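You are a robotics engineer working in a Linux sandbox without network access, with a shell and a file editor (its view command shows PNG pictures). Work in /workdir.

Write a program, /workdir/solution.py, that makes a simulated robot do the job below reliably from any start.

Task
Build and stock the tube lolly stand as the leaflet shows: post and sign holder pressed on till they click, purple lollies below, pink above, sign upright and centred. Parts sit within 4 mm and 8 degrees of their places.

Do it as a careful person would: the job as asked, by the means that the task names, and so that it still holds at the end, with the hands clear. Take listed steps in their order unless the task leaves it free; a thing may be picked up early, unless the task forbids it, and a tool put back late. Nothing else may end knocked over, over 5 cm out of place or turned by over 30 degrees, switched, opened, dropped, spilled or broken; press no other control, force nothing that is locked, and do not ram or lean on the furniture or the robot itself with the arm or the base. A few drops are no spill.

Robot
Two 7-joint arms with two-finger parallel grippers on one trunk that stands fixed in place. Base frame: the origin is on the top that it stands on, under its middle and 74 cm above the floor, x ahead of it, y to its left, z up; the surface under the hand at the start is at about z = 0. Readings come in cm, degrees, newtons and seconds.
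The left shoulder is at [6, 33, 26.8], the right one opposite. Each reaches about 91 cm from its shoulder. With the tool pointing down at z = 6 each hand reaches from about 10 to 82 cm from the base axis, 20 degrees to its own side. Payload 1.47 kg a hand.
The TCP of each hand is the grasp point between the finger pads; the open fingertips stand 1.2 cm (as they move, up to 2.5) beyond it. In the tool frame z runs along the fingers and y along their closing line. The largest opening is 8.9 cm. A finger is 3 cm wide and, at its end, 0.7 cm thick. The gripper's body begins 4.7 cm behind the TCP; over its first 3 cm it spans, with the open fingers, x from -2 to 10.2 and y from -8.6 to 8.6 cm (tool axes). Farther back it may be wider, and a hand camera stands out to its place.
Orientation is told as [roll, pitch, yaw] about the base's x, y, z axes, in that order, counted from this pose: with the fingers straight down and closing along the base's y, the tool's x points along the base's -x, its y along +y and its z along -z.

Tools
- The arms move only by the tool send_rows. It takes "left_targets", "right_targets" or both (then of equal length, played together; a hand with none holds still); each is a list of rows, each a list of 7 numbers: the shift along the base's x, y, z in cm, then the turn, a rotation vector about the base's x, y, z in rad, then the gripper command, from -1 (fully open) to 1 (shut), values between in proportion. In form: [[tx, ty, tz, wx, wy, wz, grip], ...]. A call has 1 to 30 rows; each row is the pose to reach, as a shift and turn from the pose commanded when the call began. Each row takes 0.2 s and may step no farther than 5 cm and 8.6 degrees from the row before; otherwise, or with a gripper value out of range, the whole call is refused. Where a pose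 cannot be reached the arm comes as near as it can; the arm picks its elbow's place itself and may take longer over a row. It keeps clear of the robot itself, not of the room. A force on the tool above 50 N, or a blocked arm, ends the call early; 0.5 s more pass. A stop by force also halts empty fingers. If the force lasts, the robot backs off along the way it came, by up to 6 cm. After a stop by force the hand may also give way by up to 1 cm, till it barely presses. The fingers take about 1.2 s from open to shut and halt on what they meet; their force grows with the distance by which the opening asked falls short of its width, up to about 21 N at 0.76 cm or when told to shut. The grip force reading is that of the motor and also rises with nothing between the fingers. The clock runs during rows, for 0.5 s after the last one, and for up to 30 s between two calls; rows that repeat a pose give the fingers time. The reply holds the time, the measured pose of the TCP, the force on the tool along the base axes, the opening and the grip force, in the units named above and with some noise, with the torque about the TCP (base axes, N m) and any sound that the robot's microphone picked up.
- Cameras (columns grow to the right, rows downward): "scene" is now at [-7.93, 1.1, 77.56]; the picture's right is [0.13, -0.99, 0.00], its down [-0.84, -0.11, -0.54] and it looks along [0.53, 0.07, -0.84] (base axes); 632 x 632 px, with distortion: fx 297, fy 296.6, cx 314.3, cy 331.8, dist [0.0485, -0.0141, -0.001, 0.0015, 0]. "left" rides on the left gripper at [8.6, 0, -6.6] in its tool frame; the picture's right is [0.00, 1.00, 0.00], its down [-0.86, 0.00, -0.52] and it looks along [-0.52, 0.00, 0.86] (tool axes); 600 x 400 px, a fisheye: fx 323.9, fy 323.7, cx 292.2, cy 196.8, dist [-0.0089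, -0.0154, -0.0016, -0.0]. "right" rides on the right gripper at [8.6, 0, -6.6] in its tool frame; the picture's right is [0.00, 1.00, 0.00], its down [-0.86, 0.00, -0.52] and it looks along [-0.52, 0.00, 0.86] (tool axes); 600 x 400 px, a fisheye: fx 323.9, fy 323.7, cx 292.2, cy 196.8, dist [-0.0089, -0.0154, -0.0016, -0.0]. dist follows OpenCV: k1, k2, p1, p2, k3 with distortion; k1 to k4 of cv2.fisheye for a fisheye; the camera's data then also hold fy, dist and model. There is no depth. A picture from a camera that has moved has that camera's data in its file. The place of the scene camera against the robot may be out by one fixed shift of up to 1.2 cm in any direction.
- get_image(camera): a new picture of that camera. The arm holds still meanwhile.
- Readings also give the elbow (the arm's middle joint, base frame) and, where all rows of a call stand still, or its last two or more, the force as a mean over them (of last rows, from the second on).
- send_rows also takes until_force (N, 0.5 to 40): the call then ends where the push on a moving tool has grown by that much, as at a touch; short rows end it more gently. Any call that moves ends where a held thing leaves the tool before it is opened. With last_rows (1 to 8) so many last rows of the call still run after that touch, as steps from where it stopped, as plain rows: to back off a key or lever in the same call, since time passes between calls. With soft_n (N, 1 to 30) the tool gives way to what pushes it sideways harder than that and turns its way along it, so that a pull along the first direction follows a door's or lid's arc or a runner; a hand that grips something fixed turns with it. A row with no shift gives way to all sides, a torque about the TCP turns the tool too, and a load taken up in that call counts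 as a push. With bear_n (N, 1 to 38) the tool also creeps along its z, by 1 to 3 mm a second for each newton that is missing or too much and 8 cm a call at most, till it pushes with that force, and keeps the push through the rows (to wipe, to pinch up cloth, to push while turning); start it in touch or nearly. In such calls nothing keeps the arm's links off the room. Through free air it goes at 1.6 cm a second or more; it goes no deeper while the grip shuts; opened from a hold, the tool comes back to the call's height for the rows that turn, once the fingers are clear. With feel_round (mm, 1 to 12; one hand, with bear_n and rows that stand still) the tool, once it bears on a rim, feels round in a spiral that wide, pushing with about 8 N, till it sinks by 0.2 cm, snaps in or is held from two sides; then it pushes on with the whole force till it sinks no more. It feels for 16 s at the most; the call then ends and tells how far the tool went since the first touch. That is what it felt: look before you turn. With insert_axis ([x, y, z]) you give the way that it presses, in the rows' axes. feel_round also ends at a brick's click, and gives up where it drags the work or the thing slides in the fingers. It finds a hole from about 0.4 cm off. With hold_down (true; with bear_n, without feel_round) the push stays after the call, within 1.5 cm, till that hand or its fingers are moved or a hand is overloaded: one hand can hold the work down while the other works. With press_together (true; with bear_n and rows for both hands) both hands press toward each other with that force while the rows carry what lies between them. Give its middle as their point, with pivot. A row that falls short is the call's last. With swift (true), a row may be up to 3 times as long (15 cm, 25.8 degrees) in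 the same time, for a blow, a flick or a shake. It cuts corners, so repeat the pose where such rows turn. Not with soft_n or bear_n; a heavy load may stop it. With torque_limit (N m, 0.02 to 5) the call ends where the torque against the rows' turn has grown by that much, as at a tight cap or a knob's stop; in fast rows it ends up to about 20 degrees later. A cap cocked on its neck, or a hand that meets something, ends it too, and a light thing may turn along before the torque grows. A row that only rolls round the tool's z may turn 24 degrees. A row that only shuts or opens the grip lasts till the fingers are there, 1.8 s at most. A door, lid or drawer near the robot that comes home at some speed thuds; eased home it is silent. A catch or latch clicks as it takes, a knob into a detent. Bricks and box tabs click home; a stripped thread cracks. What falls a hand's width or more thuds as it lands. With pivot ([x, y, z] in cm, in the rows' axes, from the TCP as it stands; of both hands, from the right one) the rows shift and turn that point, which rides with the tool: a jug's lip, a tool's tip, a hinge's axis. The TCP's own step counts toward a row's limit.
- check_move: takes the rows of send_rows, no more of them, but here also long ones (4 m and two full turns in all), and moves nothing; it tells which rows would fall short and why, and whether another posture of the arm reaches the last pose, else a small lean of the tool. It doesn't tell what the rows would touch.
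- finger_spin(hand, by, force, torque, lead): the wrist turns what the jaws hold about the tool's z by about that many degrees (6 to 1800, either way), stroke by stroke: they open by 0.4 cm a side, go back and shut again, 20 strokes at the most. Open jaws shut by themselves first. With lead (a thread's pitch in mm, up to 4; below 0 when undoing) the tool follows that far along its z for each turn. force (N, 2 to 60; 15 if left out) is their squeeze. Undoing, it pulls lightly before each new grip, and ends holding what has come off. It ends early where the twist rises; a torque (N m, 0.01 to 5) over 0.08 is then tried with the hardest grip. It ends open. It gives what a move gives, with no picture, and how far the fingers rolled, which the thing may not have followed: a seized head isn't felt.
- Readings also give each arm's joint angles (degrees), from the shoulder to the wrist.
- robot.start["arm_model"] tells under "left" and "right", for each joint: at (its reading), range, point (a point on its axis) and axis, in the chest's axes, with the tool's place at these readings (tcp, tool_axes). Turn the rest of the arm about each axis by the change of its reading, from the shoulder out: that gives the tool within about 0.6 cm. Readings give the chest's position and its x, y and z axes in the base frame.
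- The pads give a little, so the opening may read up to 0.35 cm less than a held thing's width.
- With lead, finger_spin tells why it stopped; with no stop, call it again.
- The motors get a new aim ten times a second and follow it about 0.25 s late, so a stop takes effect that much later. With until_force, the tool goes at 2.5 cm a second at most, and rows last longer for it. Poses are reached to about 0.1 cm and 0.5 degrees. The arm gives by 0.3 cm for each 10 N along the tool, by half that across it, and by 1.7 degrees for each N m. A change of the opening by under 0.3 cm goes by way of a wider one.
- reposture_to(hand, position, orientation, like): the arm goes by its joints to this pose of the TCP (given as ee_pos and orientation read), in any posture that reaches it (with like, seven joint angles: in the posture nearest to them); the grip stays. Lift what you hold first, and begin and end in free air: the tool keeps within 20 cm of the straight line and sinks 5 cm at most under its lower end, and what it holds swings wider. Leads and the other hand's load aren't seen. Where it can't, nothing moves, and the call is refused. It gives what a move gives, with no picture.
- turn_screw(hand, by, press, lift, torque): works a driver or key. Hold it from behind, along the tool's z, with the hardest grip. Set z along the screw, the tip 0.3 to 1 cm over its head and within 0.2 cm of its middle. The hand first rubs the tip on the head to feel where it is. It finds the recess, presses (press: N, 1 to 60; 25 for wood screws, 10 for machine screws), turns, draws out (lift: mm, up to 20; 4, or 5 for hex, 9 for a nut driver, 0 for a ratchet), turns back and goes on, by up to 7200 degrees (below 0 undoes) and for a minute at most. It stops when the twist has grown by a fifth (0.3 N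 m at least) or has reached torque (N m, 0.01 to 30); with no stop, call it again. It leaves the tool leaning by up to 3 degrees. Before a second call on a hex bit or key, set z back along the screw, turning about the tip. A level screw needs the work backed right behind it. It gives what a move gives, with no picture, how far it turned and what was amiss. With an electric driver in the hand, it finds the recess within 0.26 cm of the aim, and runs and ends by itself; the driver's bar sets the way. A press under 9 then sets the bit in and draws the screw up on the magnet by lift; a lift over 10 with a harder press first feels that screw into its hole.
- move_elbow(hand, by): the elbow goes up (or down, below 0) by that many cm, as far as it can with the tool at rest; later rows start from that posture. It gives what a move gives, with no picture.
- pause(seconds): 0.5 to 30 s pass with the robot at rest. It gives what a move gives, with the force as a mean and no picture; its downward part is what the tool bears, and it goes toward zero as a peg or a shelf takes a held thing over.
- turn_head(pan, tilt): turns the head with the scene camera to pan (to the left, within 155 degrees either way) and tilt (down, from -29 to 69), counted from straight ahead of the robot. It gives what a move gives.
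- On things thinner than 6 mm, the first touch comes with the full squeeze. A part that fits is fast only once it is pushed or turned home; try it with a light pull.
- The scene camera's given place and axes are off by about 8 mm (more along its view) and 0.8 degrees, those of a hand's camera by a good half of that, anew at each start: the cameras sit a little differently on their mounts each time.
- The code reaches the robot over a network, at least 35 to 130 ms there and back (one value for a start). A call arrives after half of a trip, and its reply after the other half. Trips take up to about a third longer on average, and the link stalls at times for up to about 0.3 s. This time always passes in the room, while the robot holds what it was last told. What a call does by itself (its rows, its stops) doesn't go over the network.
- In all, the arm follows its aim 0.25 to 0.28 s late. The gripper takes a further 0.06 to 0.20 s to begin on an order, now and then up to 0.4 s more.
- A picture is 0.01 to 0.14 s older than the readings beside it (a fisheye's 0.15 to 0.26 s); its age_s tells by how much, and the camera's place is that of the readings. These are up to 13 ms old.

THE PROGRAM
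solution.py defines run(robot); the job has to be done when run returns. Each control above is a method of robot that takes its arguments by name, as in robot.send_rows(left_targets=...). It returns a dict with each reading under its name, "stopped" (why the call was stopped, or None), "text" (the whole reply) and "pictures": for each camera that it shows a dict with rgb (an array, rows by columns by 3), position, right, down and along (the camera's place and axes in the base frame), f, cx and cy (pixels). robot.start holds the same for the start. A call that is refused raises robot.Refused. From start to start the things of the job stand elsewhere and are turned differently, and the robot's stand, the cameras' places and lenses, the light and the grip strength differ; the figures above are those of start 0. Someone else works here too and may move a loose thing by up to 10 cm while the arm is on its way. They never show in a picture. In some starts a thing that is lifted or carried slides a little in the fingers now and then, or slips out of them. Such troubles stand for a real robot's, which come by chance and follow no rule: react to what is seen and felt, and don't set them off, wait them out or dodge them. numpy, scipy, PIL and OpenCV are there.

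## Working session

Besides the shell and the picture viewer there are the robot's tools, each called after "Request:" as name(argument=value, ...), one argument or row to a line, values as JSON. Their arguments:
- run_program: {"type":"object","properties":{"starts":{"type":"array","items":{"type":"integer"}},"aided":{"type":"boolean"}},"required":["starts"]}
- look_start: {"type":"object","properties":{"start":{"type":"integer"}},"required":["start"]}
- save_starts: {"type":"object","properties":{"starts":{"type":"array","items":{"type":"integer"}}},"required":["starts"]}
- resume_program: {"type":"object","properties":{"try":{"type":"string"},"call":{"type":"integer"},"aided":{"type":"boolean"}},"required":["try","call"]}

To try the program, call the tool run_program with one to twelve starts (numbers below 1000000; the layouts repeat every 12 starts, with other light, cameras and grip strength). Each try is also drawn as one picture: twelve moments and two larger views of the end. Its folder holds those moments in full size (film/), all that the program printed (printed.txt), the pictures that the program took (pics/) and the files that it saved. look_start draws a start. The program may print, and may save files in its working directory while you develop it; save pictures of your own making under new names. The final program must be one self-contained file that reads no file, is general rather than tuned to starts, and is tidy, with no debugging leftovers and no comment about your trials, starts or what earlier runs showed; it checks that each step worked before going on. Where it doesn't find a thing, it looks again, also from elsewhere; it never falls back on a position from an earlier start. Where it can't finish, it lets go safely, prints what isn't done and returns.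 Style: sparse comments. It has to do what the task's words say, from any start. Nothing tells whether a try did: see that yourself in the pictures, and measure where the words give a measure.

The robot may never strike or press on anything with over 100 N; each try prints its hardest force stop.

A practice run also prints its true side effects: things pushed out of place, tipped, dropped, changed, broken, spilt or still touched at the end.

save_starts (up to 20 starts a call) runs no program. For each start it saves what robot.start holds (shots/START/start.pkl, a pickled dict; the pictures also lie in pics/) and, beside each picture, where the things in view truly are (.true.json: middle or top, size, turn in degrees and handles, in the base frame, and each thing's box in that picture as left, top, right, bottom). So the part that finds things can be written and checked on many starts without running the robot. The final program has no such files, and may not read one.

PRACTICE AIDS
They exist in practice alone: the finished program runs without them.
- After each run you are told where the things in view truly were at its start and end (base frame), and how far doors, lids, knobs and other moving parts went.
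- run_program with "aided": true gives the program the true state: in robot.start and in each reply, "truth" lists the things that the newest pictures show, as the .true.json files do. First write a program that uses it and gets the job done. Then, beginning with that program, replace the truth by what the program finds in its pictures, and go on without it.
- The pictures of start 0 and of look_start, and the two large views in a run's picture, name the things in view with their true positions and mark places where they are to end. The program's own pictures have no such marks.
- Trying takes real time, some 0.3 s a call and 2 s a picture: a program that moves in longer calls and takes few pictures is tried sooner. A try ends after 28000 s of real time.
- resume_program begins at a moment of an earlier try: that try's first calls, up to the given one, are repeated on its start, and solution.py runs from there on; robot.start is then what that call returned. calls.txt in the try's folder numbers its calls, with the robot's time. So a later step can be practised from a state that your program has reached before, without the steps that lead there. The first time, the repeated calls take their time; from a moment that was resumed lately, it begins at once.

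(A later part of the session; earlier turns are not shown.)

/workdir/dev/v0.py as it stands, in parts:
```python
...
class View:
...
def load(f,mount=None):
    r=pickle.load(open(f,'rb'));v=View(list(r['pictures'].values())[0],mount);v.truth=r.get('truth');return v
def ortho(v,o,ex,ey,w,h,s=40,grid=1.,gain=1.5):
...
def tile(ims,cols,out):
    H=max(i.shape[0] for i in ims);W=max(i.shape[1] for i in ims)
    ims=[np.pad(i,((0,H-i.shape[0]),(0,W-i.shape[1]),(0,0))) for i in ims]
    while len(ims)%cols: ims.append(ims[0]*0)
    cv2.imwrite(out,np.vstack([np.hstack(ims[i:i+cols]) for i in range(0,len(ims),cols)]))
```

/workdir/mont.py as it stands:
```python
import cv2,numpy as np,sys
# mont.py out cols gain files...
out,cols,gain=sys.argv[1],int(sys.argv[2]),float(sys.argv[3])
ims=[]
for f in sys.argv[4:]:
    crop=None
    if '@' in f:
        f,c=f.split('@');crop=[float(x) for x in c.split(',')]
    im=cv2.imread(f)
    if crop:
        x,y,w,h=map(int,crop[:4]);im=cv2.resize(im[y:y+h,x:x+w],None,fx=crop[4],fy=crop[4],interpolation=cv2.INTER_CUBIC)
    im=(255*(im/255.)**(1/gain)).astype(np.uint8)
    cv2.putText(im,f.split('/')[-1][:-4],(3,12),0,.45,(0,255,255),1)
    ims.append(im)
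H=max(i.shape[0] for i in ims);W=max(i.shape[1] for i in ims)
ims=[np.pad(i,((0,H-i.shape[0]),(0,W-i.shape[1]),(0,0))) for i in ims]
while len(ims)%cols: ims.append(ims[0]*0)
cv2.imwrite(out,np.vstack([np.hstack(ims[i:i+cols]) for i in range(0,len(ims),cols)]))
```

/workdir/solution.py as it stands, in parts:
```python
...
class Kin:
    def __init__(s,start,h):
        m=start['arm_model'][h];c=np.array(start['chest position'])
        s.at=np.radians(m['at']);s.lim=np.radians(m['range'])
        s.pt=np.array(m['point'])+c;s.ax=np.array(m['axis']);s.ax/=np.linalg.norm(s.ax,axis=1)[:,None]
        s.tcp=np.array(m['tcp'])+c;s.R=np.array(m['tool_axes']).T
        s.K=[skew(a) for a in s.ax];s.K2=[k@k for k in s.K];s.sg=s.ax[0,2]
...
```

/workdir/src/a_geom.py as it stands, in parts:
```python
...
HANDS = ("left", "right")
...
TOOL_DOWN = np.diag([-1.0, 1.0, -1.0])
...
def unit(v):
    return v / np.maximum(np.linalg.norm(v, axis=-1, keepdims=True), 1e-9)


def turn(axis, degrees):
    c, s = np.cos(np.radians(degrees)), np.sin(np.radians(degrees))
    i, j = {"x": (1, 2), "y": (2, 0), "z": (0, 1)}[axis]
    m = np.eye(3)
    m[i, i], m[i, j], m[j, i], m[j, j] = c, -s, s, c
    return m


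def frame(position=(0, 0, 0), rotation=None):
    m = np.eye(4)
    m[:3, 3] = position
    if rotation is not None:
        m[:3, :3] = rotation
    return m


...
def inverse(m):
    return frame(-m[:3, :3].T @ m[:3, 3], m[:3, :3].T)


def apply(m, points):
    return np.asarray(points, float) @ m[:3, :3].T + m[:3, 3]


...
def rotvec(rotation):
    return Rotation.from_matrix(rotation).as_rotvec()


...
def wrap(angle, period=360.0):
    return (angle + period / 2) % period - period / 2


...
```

View /workdir/pics/a.png

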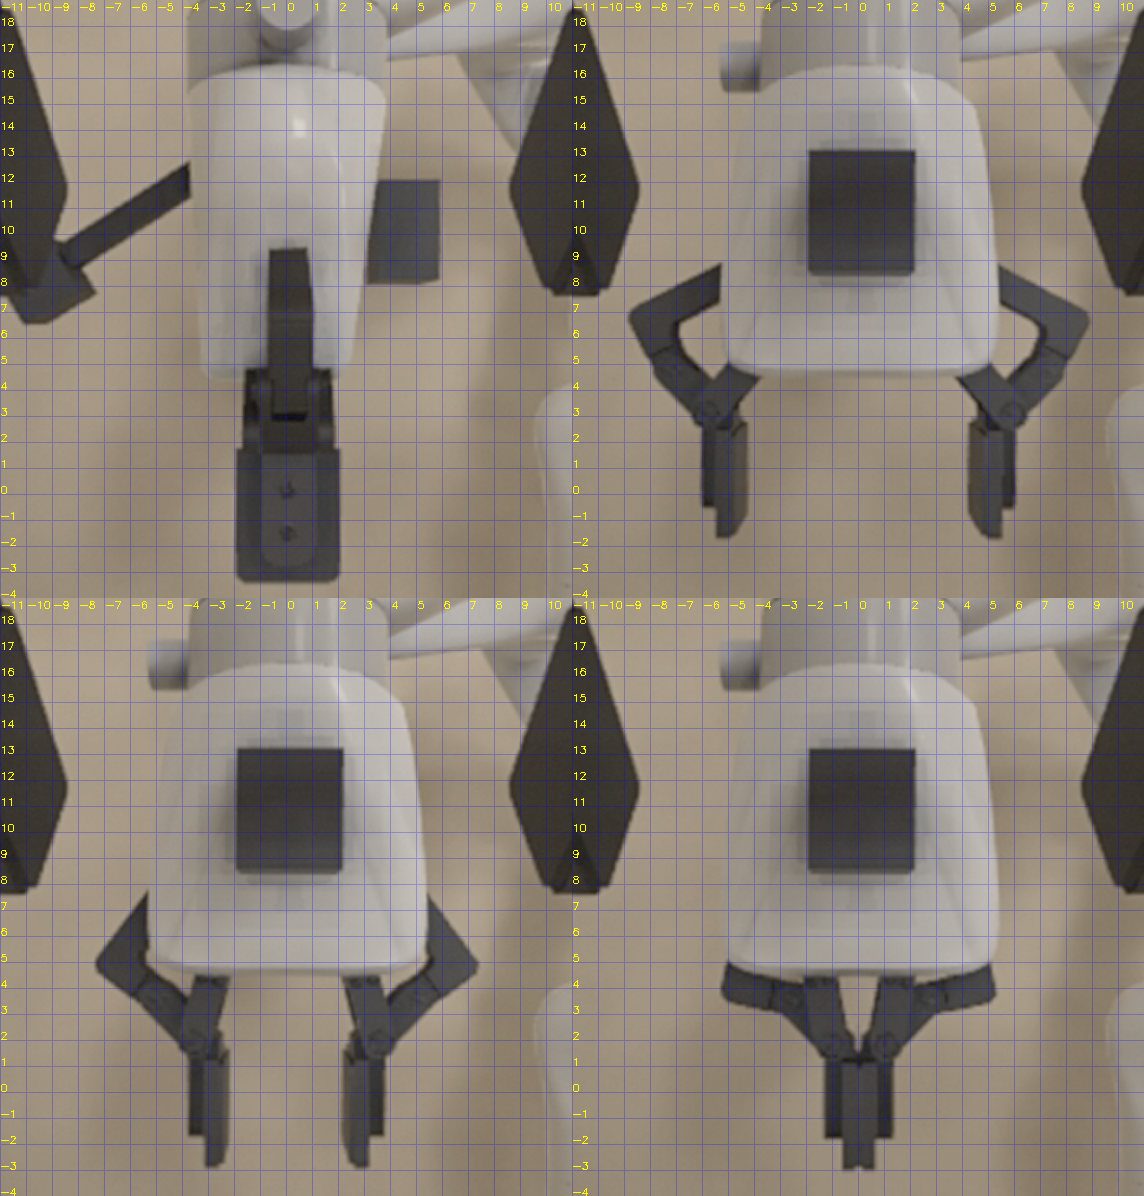

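View /workdir/pics/b.png

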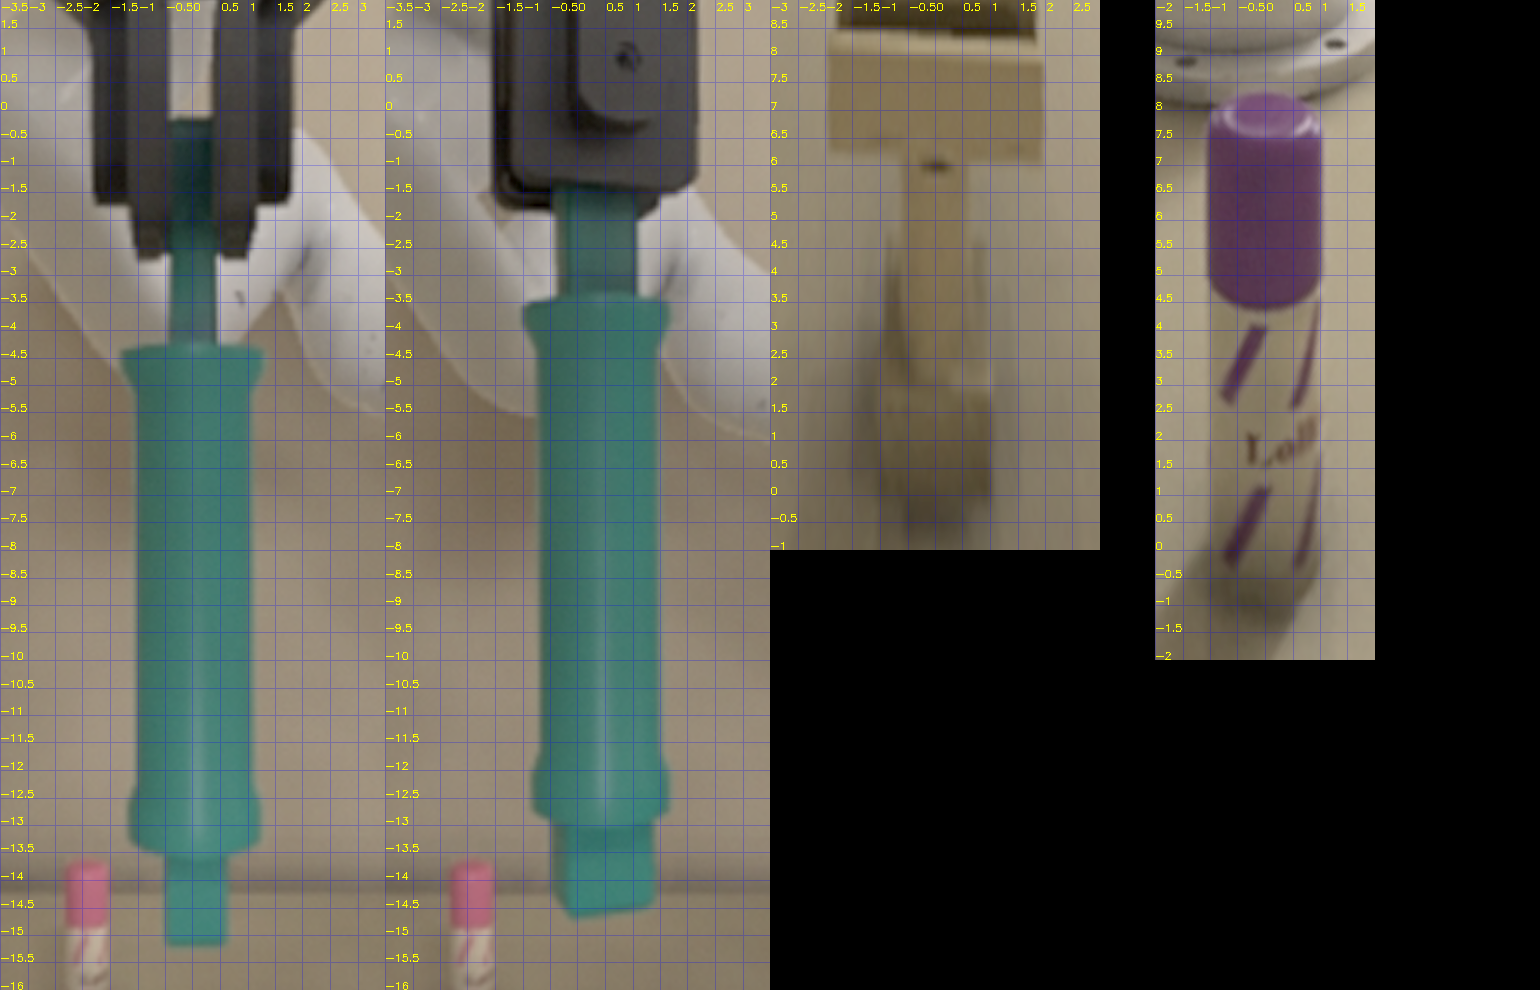

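```bash
cd /workdir
cat > src/d_motion.py <<'E'

# ---------------------------------------------------------------- robot model

CAMERA_AT = np.array([8.6, 0.0, -6.6])
CAMERA_PITCH = 31.2


def tool_axes(yaw, pitch=0.0):
    """Tool whose camera faces `yaw`; a positive pitch swings the fingers back towards the camera."""
    return turn("z", yaw) @ turn("y", pitch) @ TOOL_DOWN


def viewpoint(target, yaw, pitch, distance):
    """Tool pose from which the hand camera has `target` in the middle of its picture."""
    axes = tool_axes(yaw, pitch)
    along = axes @ turn("y", -CAMERA_PITCH)[:, 2]
    return frame(np.asarray(target, float) - distance * along - axes @ CAMERA_AT, axes)


def fingertip(width):
    """How far the fingertips stand beyond the TCP."""
    return np.sqrt(5.5 ** 2 - (width / 2 - 0.9) ** 2) - 3.0


def gripper_balls(width):
    """The gripper as balls (x, y, z, radius) in the tool frame."""
    tip, half = fingertip(width), width / 2
    knee = np.array([np.interp(width, [0, 4.5, 8.9], v) for v in ([4.4, 6.4, 7.8], [-4.2, -5.1, -6.6])])
    root = np.array([half + 1.1, tip - 4.5])
    balls = []
    for side in (-1, 1):
        balls += [(x, side * (half + 0.35), tip - z, 0.36) for x in (-1.2, -0.6, 0, 0.6, 1.2) for z in (0.35, 0.9)]
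        balls += [(x, side * (half + 0.65), tip - z, 0.68) for x in (-0.95, 0, 0.95) for z in (1.65, 2.6, 3.6)]
        for t in np.linspace(0, 1, 5):
            y, z = root + t * (knee - root)
            balls += [(x * (1 - t), side * y, z, 0.95) for x in (-0.7, 0.7)]
    balls += [(x, y, -6.0, 1.5) for x in (-1, 1) for y in (-4, -2, 0, 2, 4)]
    balls += [(0, y, -8.8, 3.2) for y in (-2.4, 0, 2.4)]
    balls += [(0, y, -12.5, 3.9) for y in (-1.4, 1.4)]
    balls += [(0, 0, -17, 5.2), (-3.8, 0, -9, 2.3), (-3.8, 0, -11, 2.3), (6, 0, -10.5, 1.5)]
    balls += [(9.0, y, -7.8, 2.1) for y in (-0.8, 0.8)]
    return np.array(balls)


class Chain:
    """Kinematics of one arm, for batches of joint angles in degrees."""

    # Balls round the links with the arm stretched upward: joints before it, place from the shoulder, radius.
    LINKS = np.array(
        [(1, 0, 0, 0, 7.5), (2, 0, 0, 7, 7), (2, 0, 0, 14, 6), (3, 1, 0, 21, 6), (3, 5.2, 0, 29.3, 8.5),
         (4, 1, 0, 36, 7), (4, -2.5, 0, 43, 5.5), (5, -2.5, 0, 50, 6.5), (5, -2.5, 0, 57, 7.5),
         (5, -2.5, 0, 63.5, 8), (6, -10.1, 0, 62, 5.3), (6, -10.1, 0, 67, 4.8)])

    def __init__(self, start, hand):
        model, chest = start["arm_model"][hand], np.array(start["chest position"], float)
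        self.at, self.limits = np.array(model["at"], float), np.array(model["range"], float)
        self.points, self.axes = np.array(model["point"]) + chest, unit(np.array(model["axis"], float))
        self.cross = np.array([np.cross(np.eye(3), a) for a in self.axes])
        self.tool = frame(np.array(model["tcp"]) + chest, Rotation.from_matrix(np.array(model["tool_axes"]).T).as_matrix())
        self.shoulder, self.sense = self.points[0], np.sign(self.axes[0, 2])
        stretched = self.links(np.zeros((1, 7)))[0]
        self.ball_link = self.LINKS[:, 0].astype(int) - 1
        self.ball_at = np.array([inverse(stretched[j]) @ np.r_[self.shoulder + b[1:4], 1]
                                 for j, b in zip(self.ball_link, self.LINKS)])

    def links(self, q):
        angle = np.radians(q - self.at)[..., None, None]
        rotation = np.eye(3) + np.sin(angle) * self.cross + (1 - np.cos(angle)) * (self.cross @ self.cross)
        m = np.zeros((len(q), 7, 4, 4))
        m[..., :3, :3], m[..., 3, 3] = rotation, 1
        m[..., :3, 3] = self.points - np.einsum("njab,jb->nja", rotation, self.points)
        for j in range(1, 7):
            m[:, j] = m[:, j - 1] @ m[:, j]
        return m

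    def forward(self, q):
        return self.links(np.atleast_2d(q))[:, 6] @ self.tool

    def balls(self, q, tool_balls):
        """Centres of the links' balls and of the balls that ride on the tool."""
        m = self.links(q)
        tool = m[:, 6] @ self.tool
        return (np.einsum("nbij,bj->nbi", m[:, self.ball_link], self.ball_at)[..., :3],
                np.einsum("nij,bj->nbi", tool[:, :3, :3], tool_balls[:, :3]) + tool[:, None, :3, 3])

    def solve(self, poses, seed=None):
        """Elbow-up joint angles for tool poses, and which of them are reached inside the limits."""
        poses = np.asarray(poses).reshape(-1, 4, 4)
        if seed is None:
            q = np.tile([0.0, -10, 0, 110, 0, 70, 0], (len(poses), 1))
            wrist = poses[:, :3, 3] - 22 * poses[:, :3, 2] - self.shoulder
            q[:, 0] = self.sense * np.degrees(np.arctan2(wrist[:, 1], wrist[:, 0]))
            spin = np.swapaxes(self.forward(q)[:, :3, :3], 1, 2) @ poses[:, :3, :3]
            roll = np.arctan2(spin[:, 1, 0] - spin[:, 0, 1], spin[:, 0, 0] + spin[:, 1, 1])
            q[:, 6] = np.degrees(roll) * np.sign(self.axes[6] @ self.tool[:3, 2])
        else:
            q = np.broadcast_to(seed, (len(poses), 7)).copy()
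        miss, busy = np.ones(len(q)), np.arange(len(q))
        for _ in range(40):
            m = self.links(q[busy])
            tool = m[:, 6] @ self.tool
            error = np.c_[(poses[busy, :3, 3] - tool[:, :3, 3]) / 30,
                          rotvec(poses[busy, :3, :3] @ np.swapaxes(tool[:, :3, :3], 1, 2))]
            axes = np.einsum("njab,jb->nja", m[..., :3, :3], self.axes)
            pivots = np.einsum("njab,jb->nja", m[..., :3, :3], self.points) + m[..., :3, 3]
            jac = np.concatenate([np.cross(axes, tool[:, None, :3, 3] - pivots) / 30, axes], 2)
            if seed is None:
                jac[:, 2] = 0
            step = jac @ np.linalg.solve(np.swapaxes(jac, 1, 2) @ jac + 2e-4 * np.eye(6), error[..., None])
            step = np.degrees(step[..., 0])
            miss[busy] = np.linalg.norm(error, axis=1)
            q[busy] += step * np.minimum(1, 25 / (np.abs(step).max(1, keepdims=True) + 1e-9))
            busy = busy[miss[busy] > 3e-4]
            if not len(busy):
                break
        if seed is None:
            q[:, [0, 4, 6]] = wrap(q[:, [0, 4, 6]])
        inside = ((q > self.limits[:, 0] + 8) & (q < self.limits[:, 1] - 8)).all(1)
        return q, inside & (miss < 2e-3)

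E
cat > /tmp/t.py <<'E'
exec(open('/workdir/dev/v0.py').read()+open('/workdir/src/d_motion.py').read())
import time
np.set_printoptions(precision=1,suppress=True,linewidth=150)
d=pickle.load(open('/workdir/shots/0/start.pkl','rb'))
for h,s in (('left',1),('right',-1)):
    c=Chain(d,h)
    print(c.forward(np.array(d[h+'_joint angles']))[0,:3,3],d[h+'_ee_pos'])
    V=[((24,6,0),180,5,46),((24,36,0),180,5,46),((14,45,0),-140,8,44),((14,17,0),150,20,42),((40,40,0),90,12,44),((36,6,0),-90,5,46),((46,12,5),20,0,44)]
    P=[viewpoint((t[0],s*t[1],t[2]),s*y,p,dd) for t,y,p,dd in V]
    t=time.time();q,ok=c.solve(P);print(time.time()-t)
    for a,b,p in zip(q,ok,P): print(a,b,p[:3,3],c.balls(a[None],gripper_balls(8.9))[0][0,4])
E
python3 /tmp/t.py
```

```text
[41.  42.5 27.7] [40.97, 42.57, 27.62]
0.006525993347167969
[ 43.6 -17.2   0.  117.1  -3.6  76.4  44.4] True [36.3  6.  33.9] [ 3.3 35.5 56.3]
[ -6.  -38.3   0.  133.1   0.5  80.2  -6.1] True [36.3 36.  33.9] [-8.  31.5 53. ]
[-51.3 -55.3   0.  144.4   1.6  83.1 -11.4] True [21.5 51.3 32.7] [-7.2 16.5 47.8]
[ 77.6 -73.6   0.  154.  -14.7  86.   46.9] True [16.  15.8 32.1] [ 0.3 59.  40.1]
[ -7.5 -26.4   0.  125.3  12.   82.8 -99.2] True [40.  32.6 33.3] [-2.3 31.9 55.4]
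[ 29.2 -26.    0.  123.2  -4.4  85.3 119.7] True [36.  18.3 33.9] [-1.1 37.  55.4]
[  44.1  -20.4    0.   115.6   -0.    84.8 -115.9] True [32.7  7.1 36. ] [ 2.2 36.7 56.1]
[46.  -4.8 25.7] [46.03, -4.8, 25.64]
0.006058216094970703
[ 43.6 -17.2   0.  117.1  -3.5  76.5  44.3] True [36.3 -6.  33.9] [  3.3 -35.5  56.3]
[ -6.1 -38.3   0.  133.1   0.5  80.2  -6.1] True [ 36.3 -36.   33.9] [ -8.  -31.5  53. ]
[-51.3 -55.3   0.  144.3   1.6  83.1 -11.4] True [ 21.5 -51.3  32.7] [ -7.2 -16.5  47.8]
[ 77.6 -73.6   0.  154.  -14.7  86.   46.9] True [ 16.  -15.8  32.1] [  0.3 -59.   40. ]
[ -7.5 -26.4   0.  125.3  12.   82.8 -99.2] True [ 40.  -32.6  33.3] [ -2.3 -31.9  55.4]
[ 29.2 -26.    0.  123.2  -4.4  85.3 119.7] True [ 36.  -18.3  33.9] [ -1.1 -37.   55.4]
[  44.1  -20.4    0.   115.5    0.    84.8 -115.9] True [32.7 -7.1 36. ] [  2.2 -36.7  56.1]
```

```bash
cd /workdir; cat > /tmp/t.py <<'E'
exec(open('/workdir/dev/v0.py').read())
class SV(View):
    def project(self,pts,pose=None):
        p=apply(inverse(self.pose),pts);K=np.array([[self.f[0],0,self.c[0]],[0,self.f[1],self.c[1]],[0,0,1]])
        return cv2.projectPoints(p.reshape(-1,3),np.zeros(3),np.zeros(3),K,self.k)[0].reshape(p.shape[:-1]+(2,))
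ims=[]
for s in range(12):
    d=pickle.load(open(f'/workdir/shots/{s}/start.pkl','rb'))
    v=SV(d['pictures']['scene']) if 'head pan, tilt' in d else View(d['pictures']['right'])
    ims.append(ortho(v,[0,0,0],[0,-1,0],[1,0,0],(-80,85),(-20,85),s=3,grid=10))
tile(ims,3,'pics/a.png')
E
python3 /tmp/t.py
```

```text
(no output)
```

View /workdir/pics/a.png

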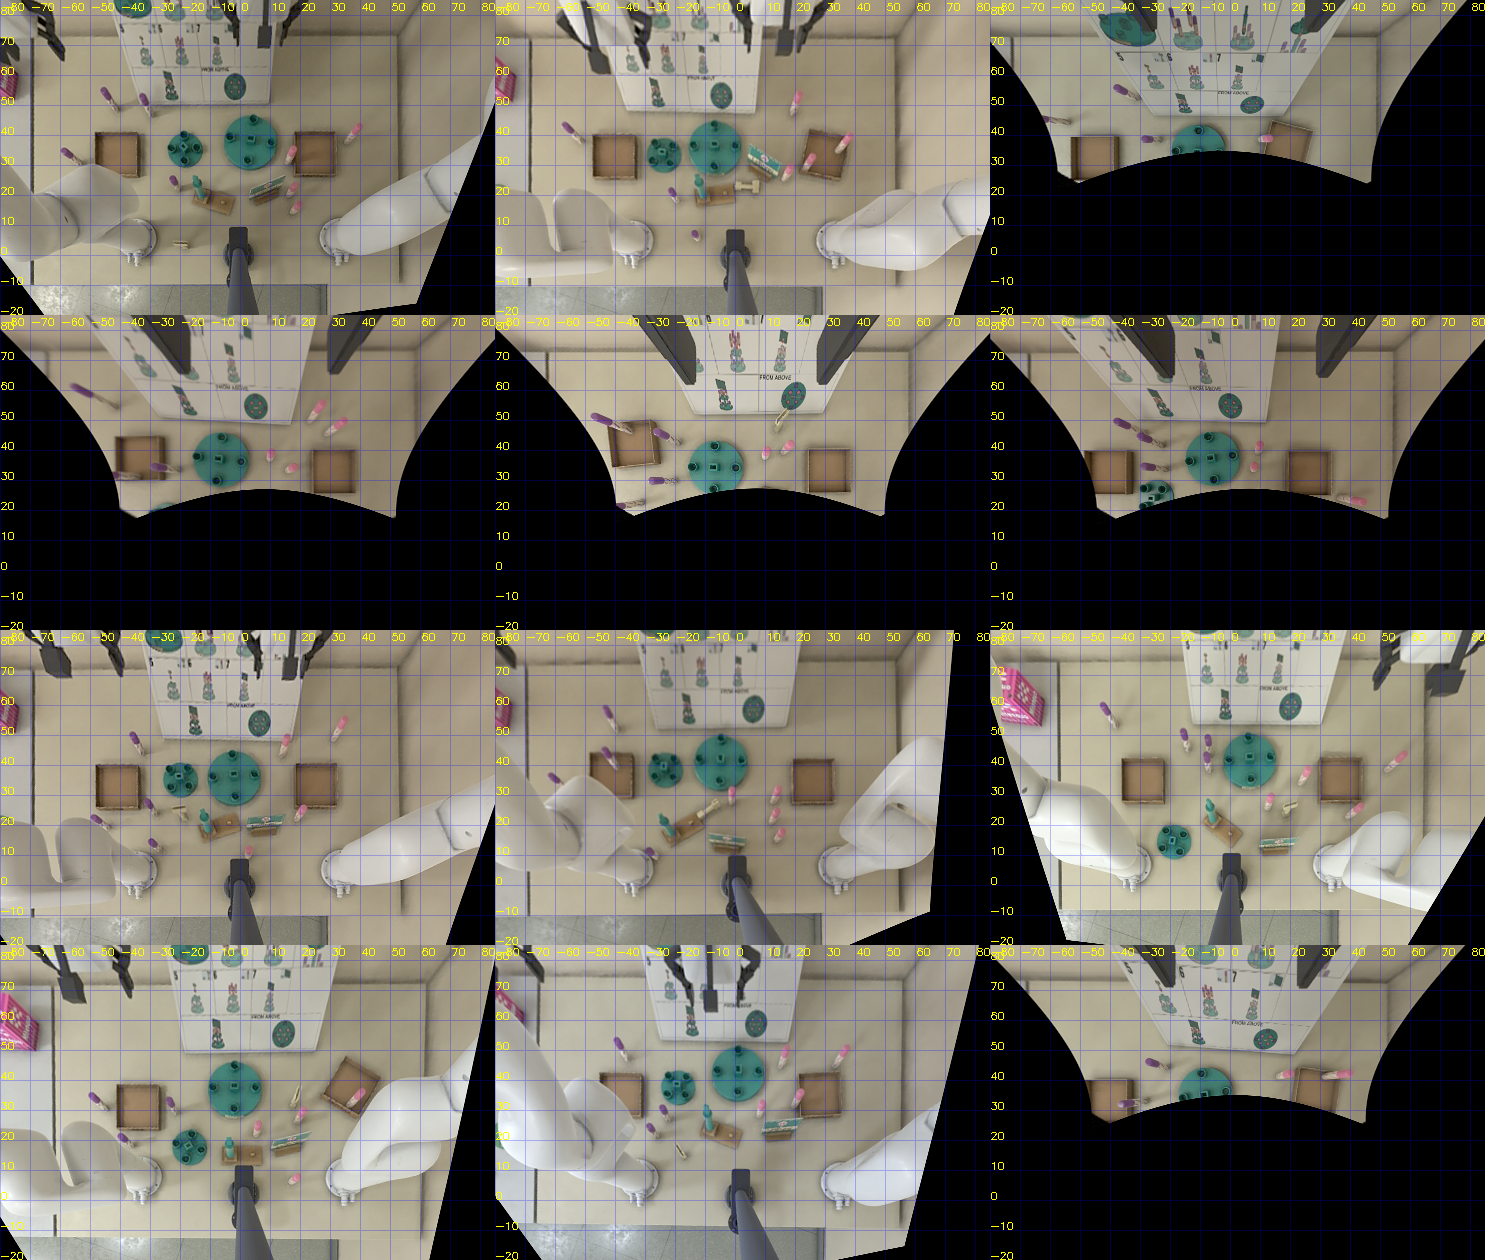

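```bash
cd /workdir; cat > src/a2_solid.py <<'E'

class Solid:
    """A box, or a cylinder about its own z."""

    def __init__(self, pose, half, round_=False):
        self.pose, self.half, self.round = pose, np.array(half, float), round_
        self.back = inverse(pose)

    def moved(self, m):
        return Solid(m @ self.pose, self.half, self.round)

    def distance(self, points):
        p = np.abs(apply(self.back, points))
        if self.round:
            d = np.stack([np.hypot(p[..., 0], p[..., 1]) - self.half[0], p[..., 2] - self.half[2]], -1)
        else:
            d = p - self.half
        return np.linalg.norm(np.maximum(d, 0), axis=-1) + np.minimum(d.max(-1), 0)

    def hides(self, eye, points, slack=0.0):
        """Which sight lines from `eye` pass through the solid, grown by `slack`, before they reach the points."""
        o = apply(self.back, eye)
        d = apply(self.back, points) - o
        d = np.where(np.abs(d) < 1e-9, 1e-9, d)
        half = self.half + slack
        a, b = (-half - o) / d, (half - o) / d
        enter, leave = np.minimum(a, b).max(-1), np.maximum(a, b).min(-1)
        if self.round:
            dd = (d[..., :2] ** 2).sum(-1)
            mid = -(d[..., :2] @ o[:2]) / dd
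            chord = mid ** 2 - (o[:2] @ o[:2] - half[0] ** 2) / dd
            root = np.sqrt(np.maximum(chord, 0))
            enter, leave = np.maximum(enter, mid - root), np.where(chord > 0, np.minimum(leave, mid + root), -1)
        return (enter < leave) & (enter < 1) & (leave > 0)


def box(length, width, bottom, top, x=0.0, y=0.0):
    return Solid(frame((x, y, (bottom + top) / 2)), (length / 2, width / 2, (top - bottom) / 2))


def cylinder(radius, bottom, top, x=0.0, y=0.0):
    return Solid(frame((x, y, (bottom + top) / 2)), (radius, radius, (top - bottom) / 2), True)


def rod(a, b, radius):
    a, b = np.asarray(a, float), np.asarray(b, float)
    return Solid(frame((a + b) / 2, axes_along(b - a)), (radius, radius, np.linalg.norm(b - a) / 2), True)


def axes_along(z, towards_x=(1.0, 0.013, 0.007)):
    z = unit(np.asarray(z, float))
    y = unit(np.cross(z, towards_x))
    return np.column_stack([np.cross(y, z), y, z])

E
cat > dev/rec.py <<'E'


# ---- development recorder
import pickle as _pk, time as _tm
class _Rec:
    def __init__(s, robot):
        s._r=robot; s.start=robot.start; s.Refused=robot.Refused; s.log=[('start',{},robot.start)]; s._t={}
        s._note(robot.start)
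    def _note(s,r):
        if r.get('truth'): s.truth=r['truth']
    def __getattr__(s,name):
        f=getattr(s._r,name)
        def call(**k):
            try: r=f(**k)
            except s.Refused as e:
                s.log.append((name,k,str(e))); print('   [refused %s: %s]'%(name,str(e)[:200])); raise
            s.log.append((name,k,r)); s._note(r)
            extra=[l for l in r['text'].split('\n') if not l.startswith(('left','right','chest','head','clock','taken'))]
            if extra or r['stopped']: print('   [%d %s stopped=%s %s]'%(len(s.log)-1,name,r['stopped'],extra))
            return r
        return call
_run=run
def run(robot):
    rec=_Rec(robot); t=_tm.time(); c=_tm.process_time()
    globals()['REC']=rec
    try: _run(rec)
    finally:
        for n,k,r in rec.log:
            if isinstance(r,dict) and n=='start': r['pictures'].pop('scene',None)
        _pk.dump(rec.log,open('log.pkl','wb'))
        print('real %.0f s, cpu %.0f s'%(_tm.time()-t,_tm.process_time()-c))
E
cat > /tmp/sv.py <<'E'
def rpy(m): return Rotation.from_matrix(m[:3,:3]@TOOL_DOWN).as_euler('xyz',degrees=True).tolist()
def run(robot):
    C={h:Chain(robot.start,h) for h in HANDS}
    def jump(h,P):
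        q,ok=C[h].solve([P])
        try: r=robot.reposture_to(hand=h,position=P[:3,3].tolist(),orientation=rpy(P),like=q[0].tolist())
        except robot.Refused: return
        if np.abs(q[0]-r[h+'_joint angles']).max()>15: print(q.round(),r[h+'_joint angles'])
    rows={h+'_targets':[[0,0,(38-robot.start[h+'_ee_pos'][2])*(i+1)/6,0,0,0,-1] for i in range(6)] for h in HANDS}
    robot.send_rows(**rows)
    park={'left':frame((36,42,38),tool_axes(180)),'right':frame((38,-33,38),tool_axes(180))}
    jump('right',park['right']);jump('left',park['left'])
    V={'left':[((24,38,0),180,5,46),((14,46,0),-140,8,44),((40,42,0),-90,12,46),((46,16,5),20,0,46),((38,8,0),-90,5,48),((14,15,0),-130,5,46),((22,8,0),180,5,46)],
       'right':[((22,-32,0),180,5,46),((40,-38,0),-90,0,46),((46,-12,5),-20,0,46),((36,-8,0),90,5,48),((14,-15,0),150,0,46),((22,-4,0),180,5,46)]}
    for h in HANDS:
        for t,y,p,d in V[h]:
            jump(h,viewpoint(t,y,p,d));robot.get_image(camera=h)
        jump(h,park[h])
E
cat src/a_geom.py src/a2_solid.py src/d_motion.py /tmp/sv.py dev/rec.py > solution.py
cat > /tmp/t.py <<'E'
exec(open('/workdir/solution.py').read())
import pickle
np.set_printoptions(precision=1,suppress=True,linewidth=150)
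d=pickle.load(open('/workdir/shots/0/start.pkl','rb'))
c=Chain(d,'right')
for t,y,p,dd in [((22,-32,0),180,5,46),((40,-38,0),-90,0,46),((46,-12,5),-20,0,46),((36,-8,0),90,5,48),((14,-15,0),150,0,46),((22,-4,0),180,5,46)]:
    P=viewpoint(t,y,p,dd);q,ok=c.solve([P]);a,b=c.balls(q,gripper_balls(8.9));print(q,ok,P[:3,3],(a[0,:,1]-c.LINKS[:,4]).min(),b[0,:,1].min())
E
python3 /tmp/t.py
```

```text
[[  2.2 -42.7   0.  135.6  -0.2  82.    2.2]] [ True] [ 34.3 -32.   33.9] -42.10954875337454 -39.80000000645361
[[ 16.7 -24.1   0.  124.    0.   80.1 -73.3]] [ True] [ 40.  -22.8  32.7] -43.57805418780238 -26.570758157183242
[[  45.6  -20.7    0.   113.     0.    87.7 -114.4]] [ True] [31.7 -6.8 37.7] -45.416119076506035 -14.120895652505165
[[ 24.9 -28.1   0.  121.9  -4.5  88.4 115.1]] [ True] [ 36.  -21.2  35.7] -45.39064670806583 -29.486171924654272
[[ 26.1 -48.3   0.  139.2   0.   89.1  56.1]] [ True] [ 27.2 -22.6  32.7] -49.600974473997184 -29.36962049436649
[[ 47.8 -17.1   0.  117.   -3.8  76.8  48.5]] [ True] [34.3 -4.  33.9] -44.202585571371486 -11.800000077154298
```

```bash
cd /workdir; sed -i 's/((14,-15,0),150,0,46)/((14,-16,0),165,-8,50)/' /tmp/sv.py; cat src/a_geom.py src/a2_solid.py src/d_motion.py /tmp/sv.py dev/rec.py > solution.py
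```

```text
(no output)
```

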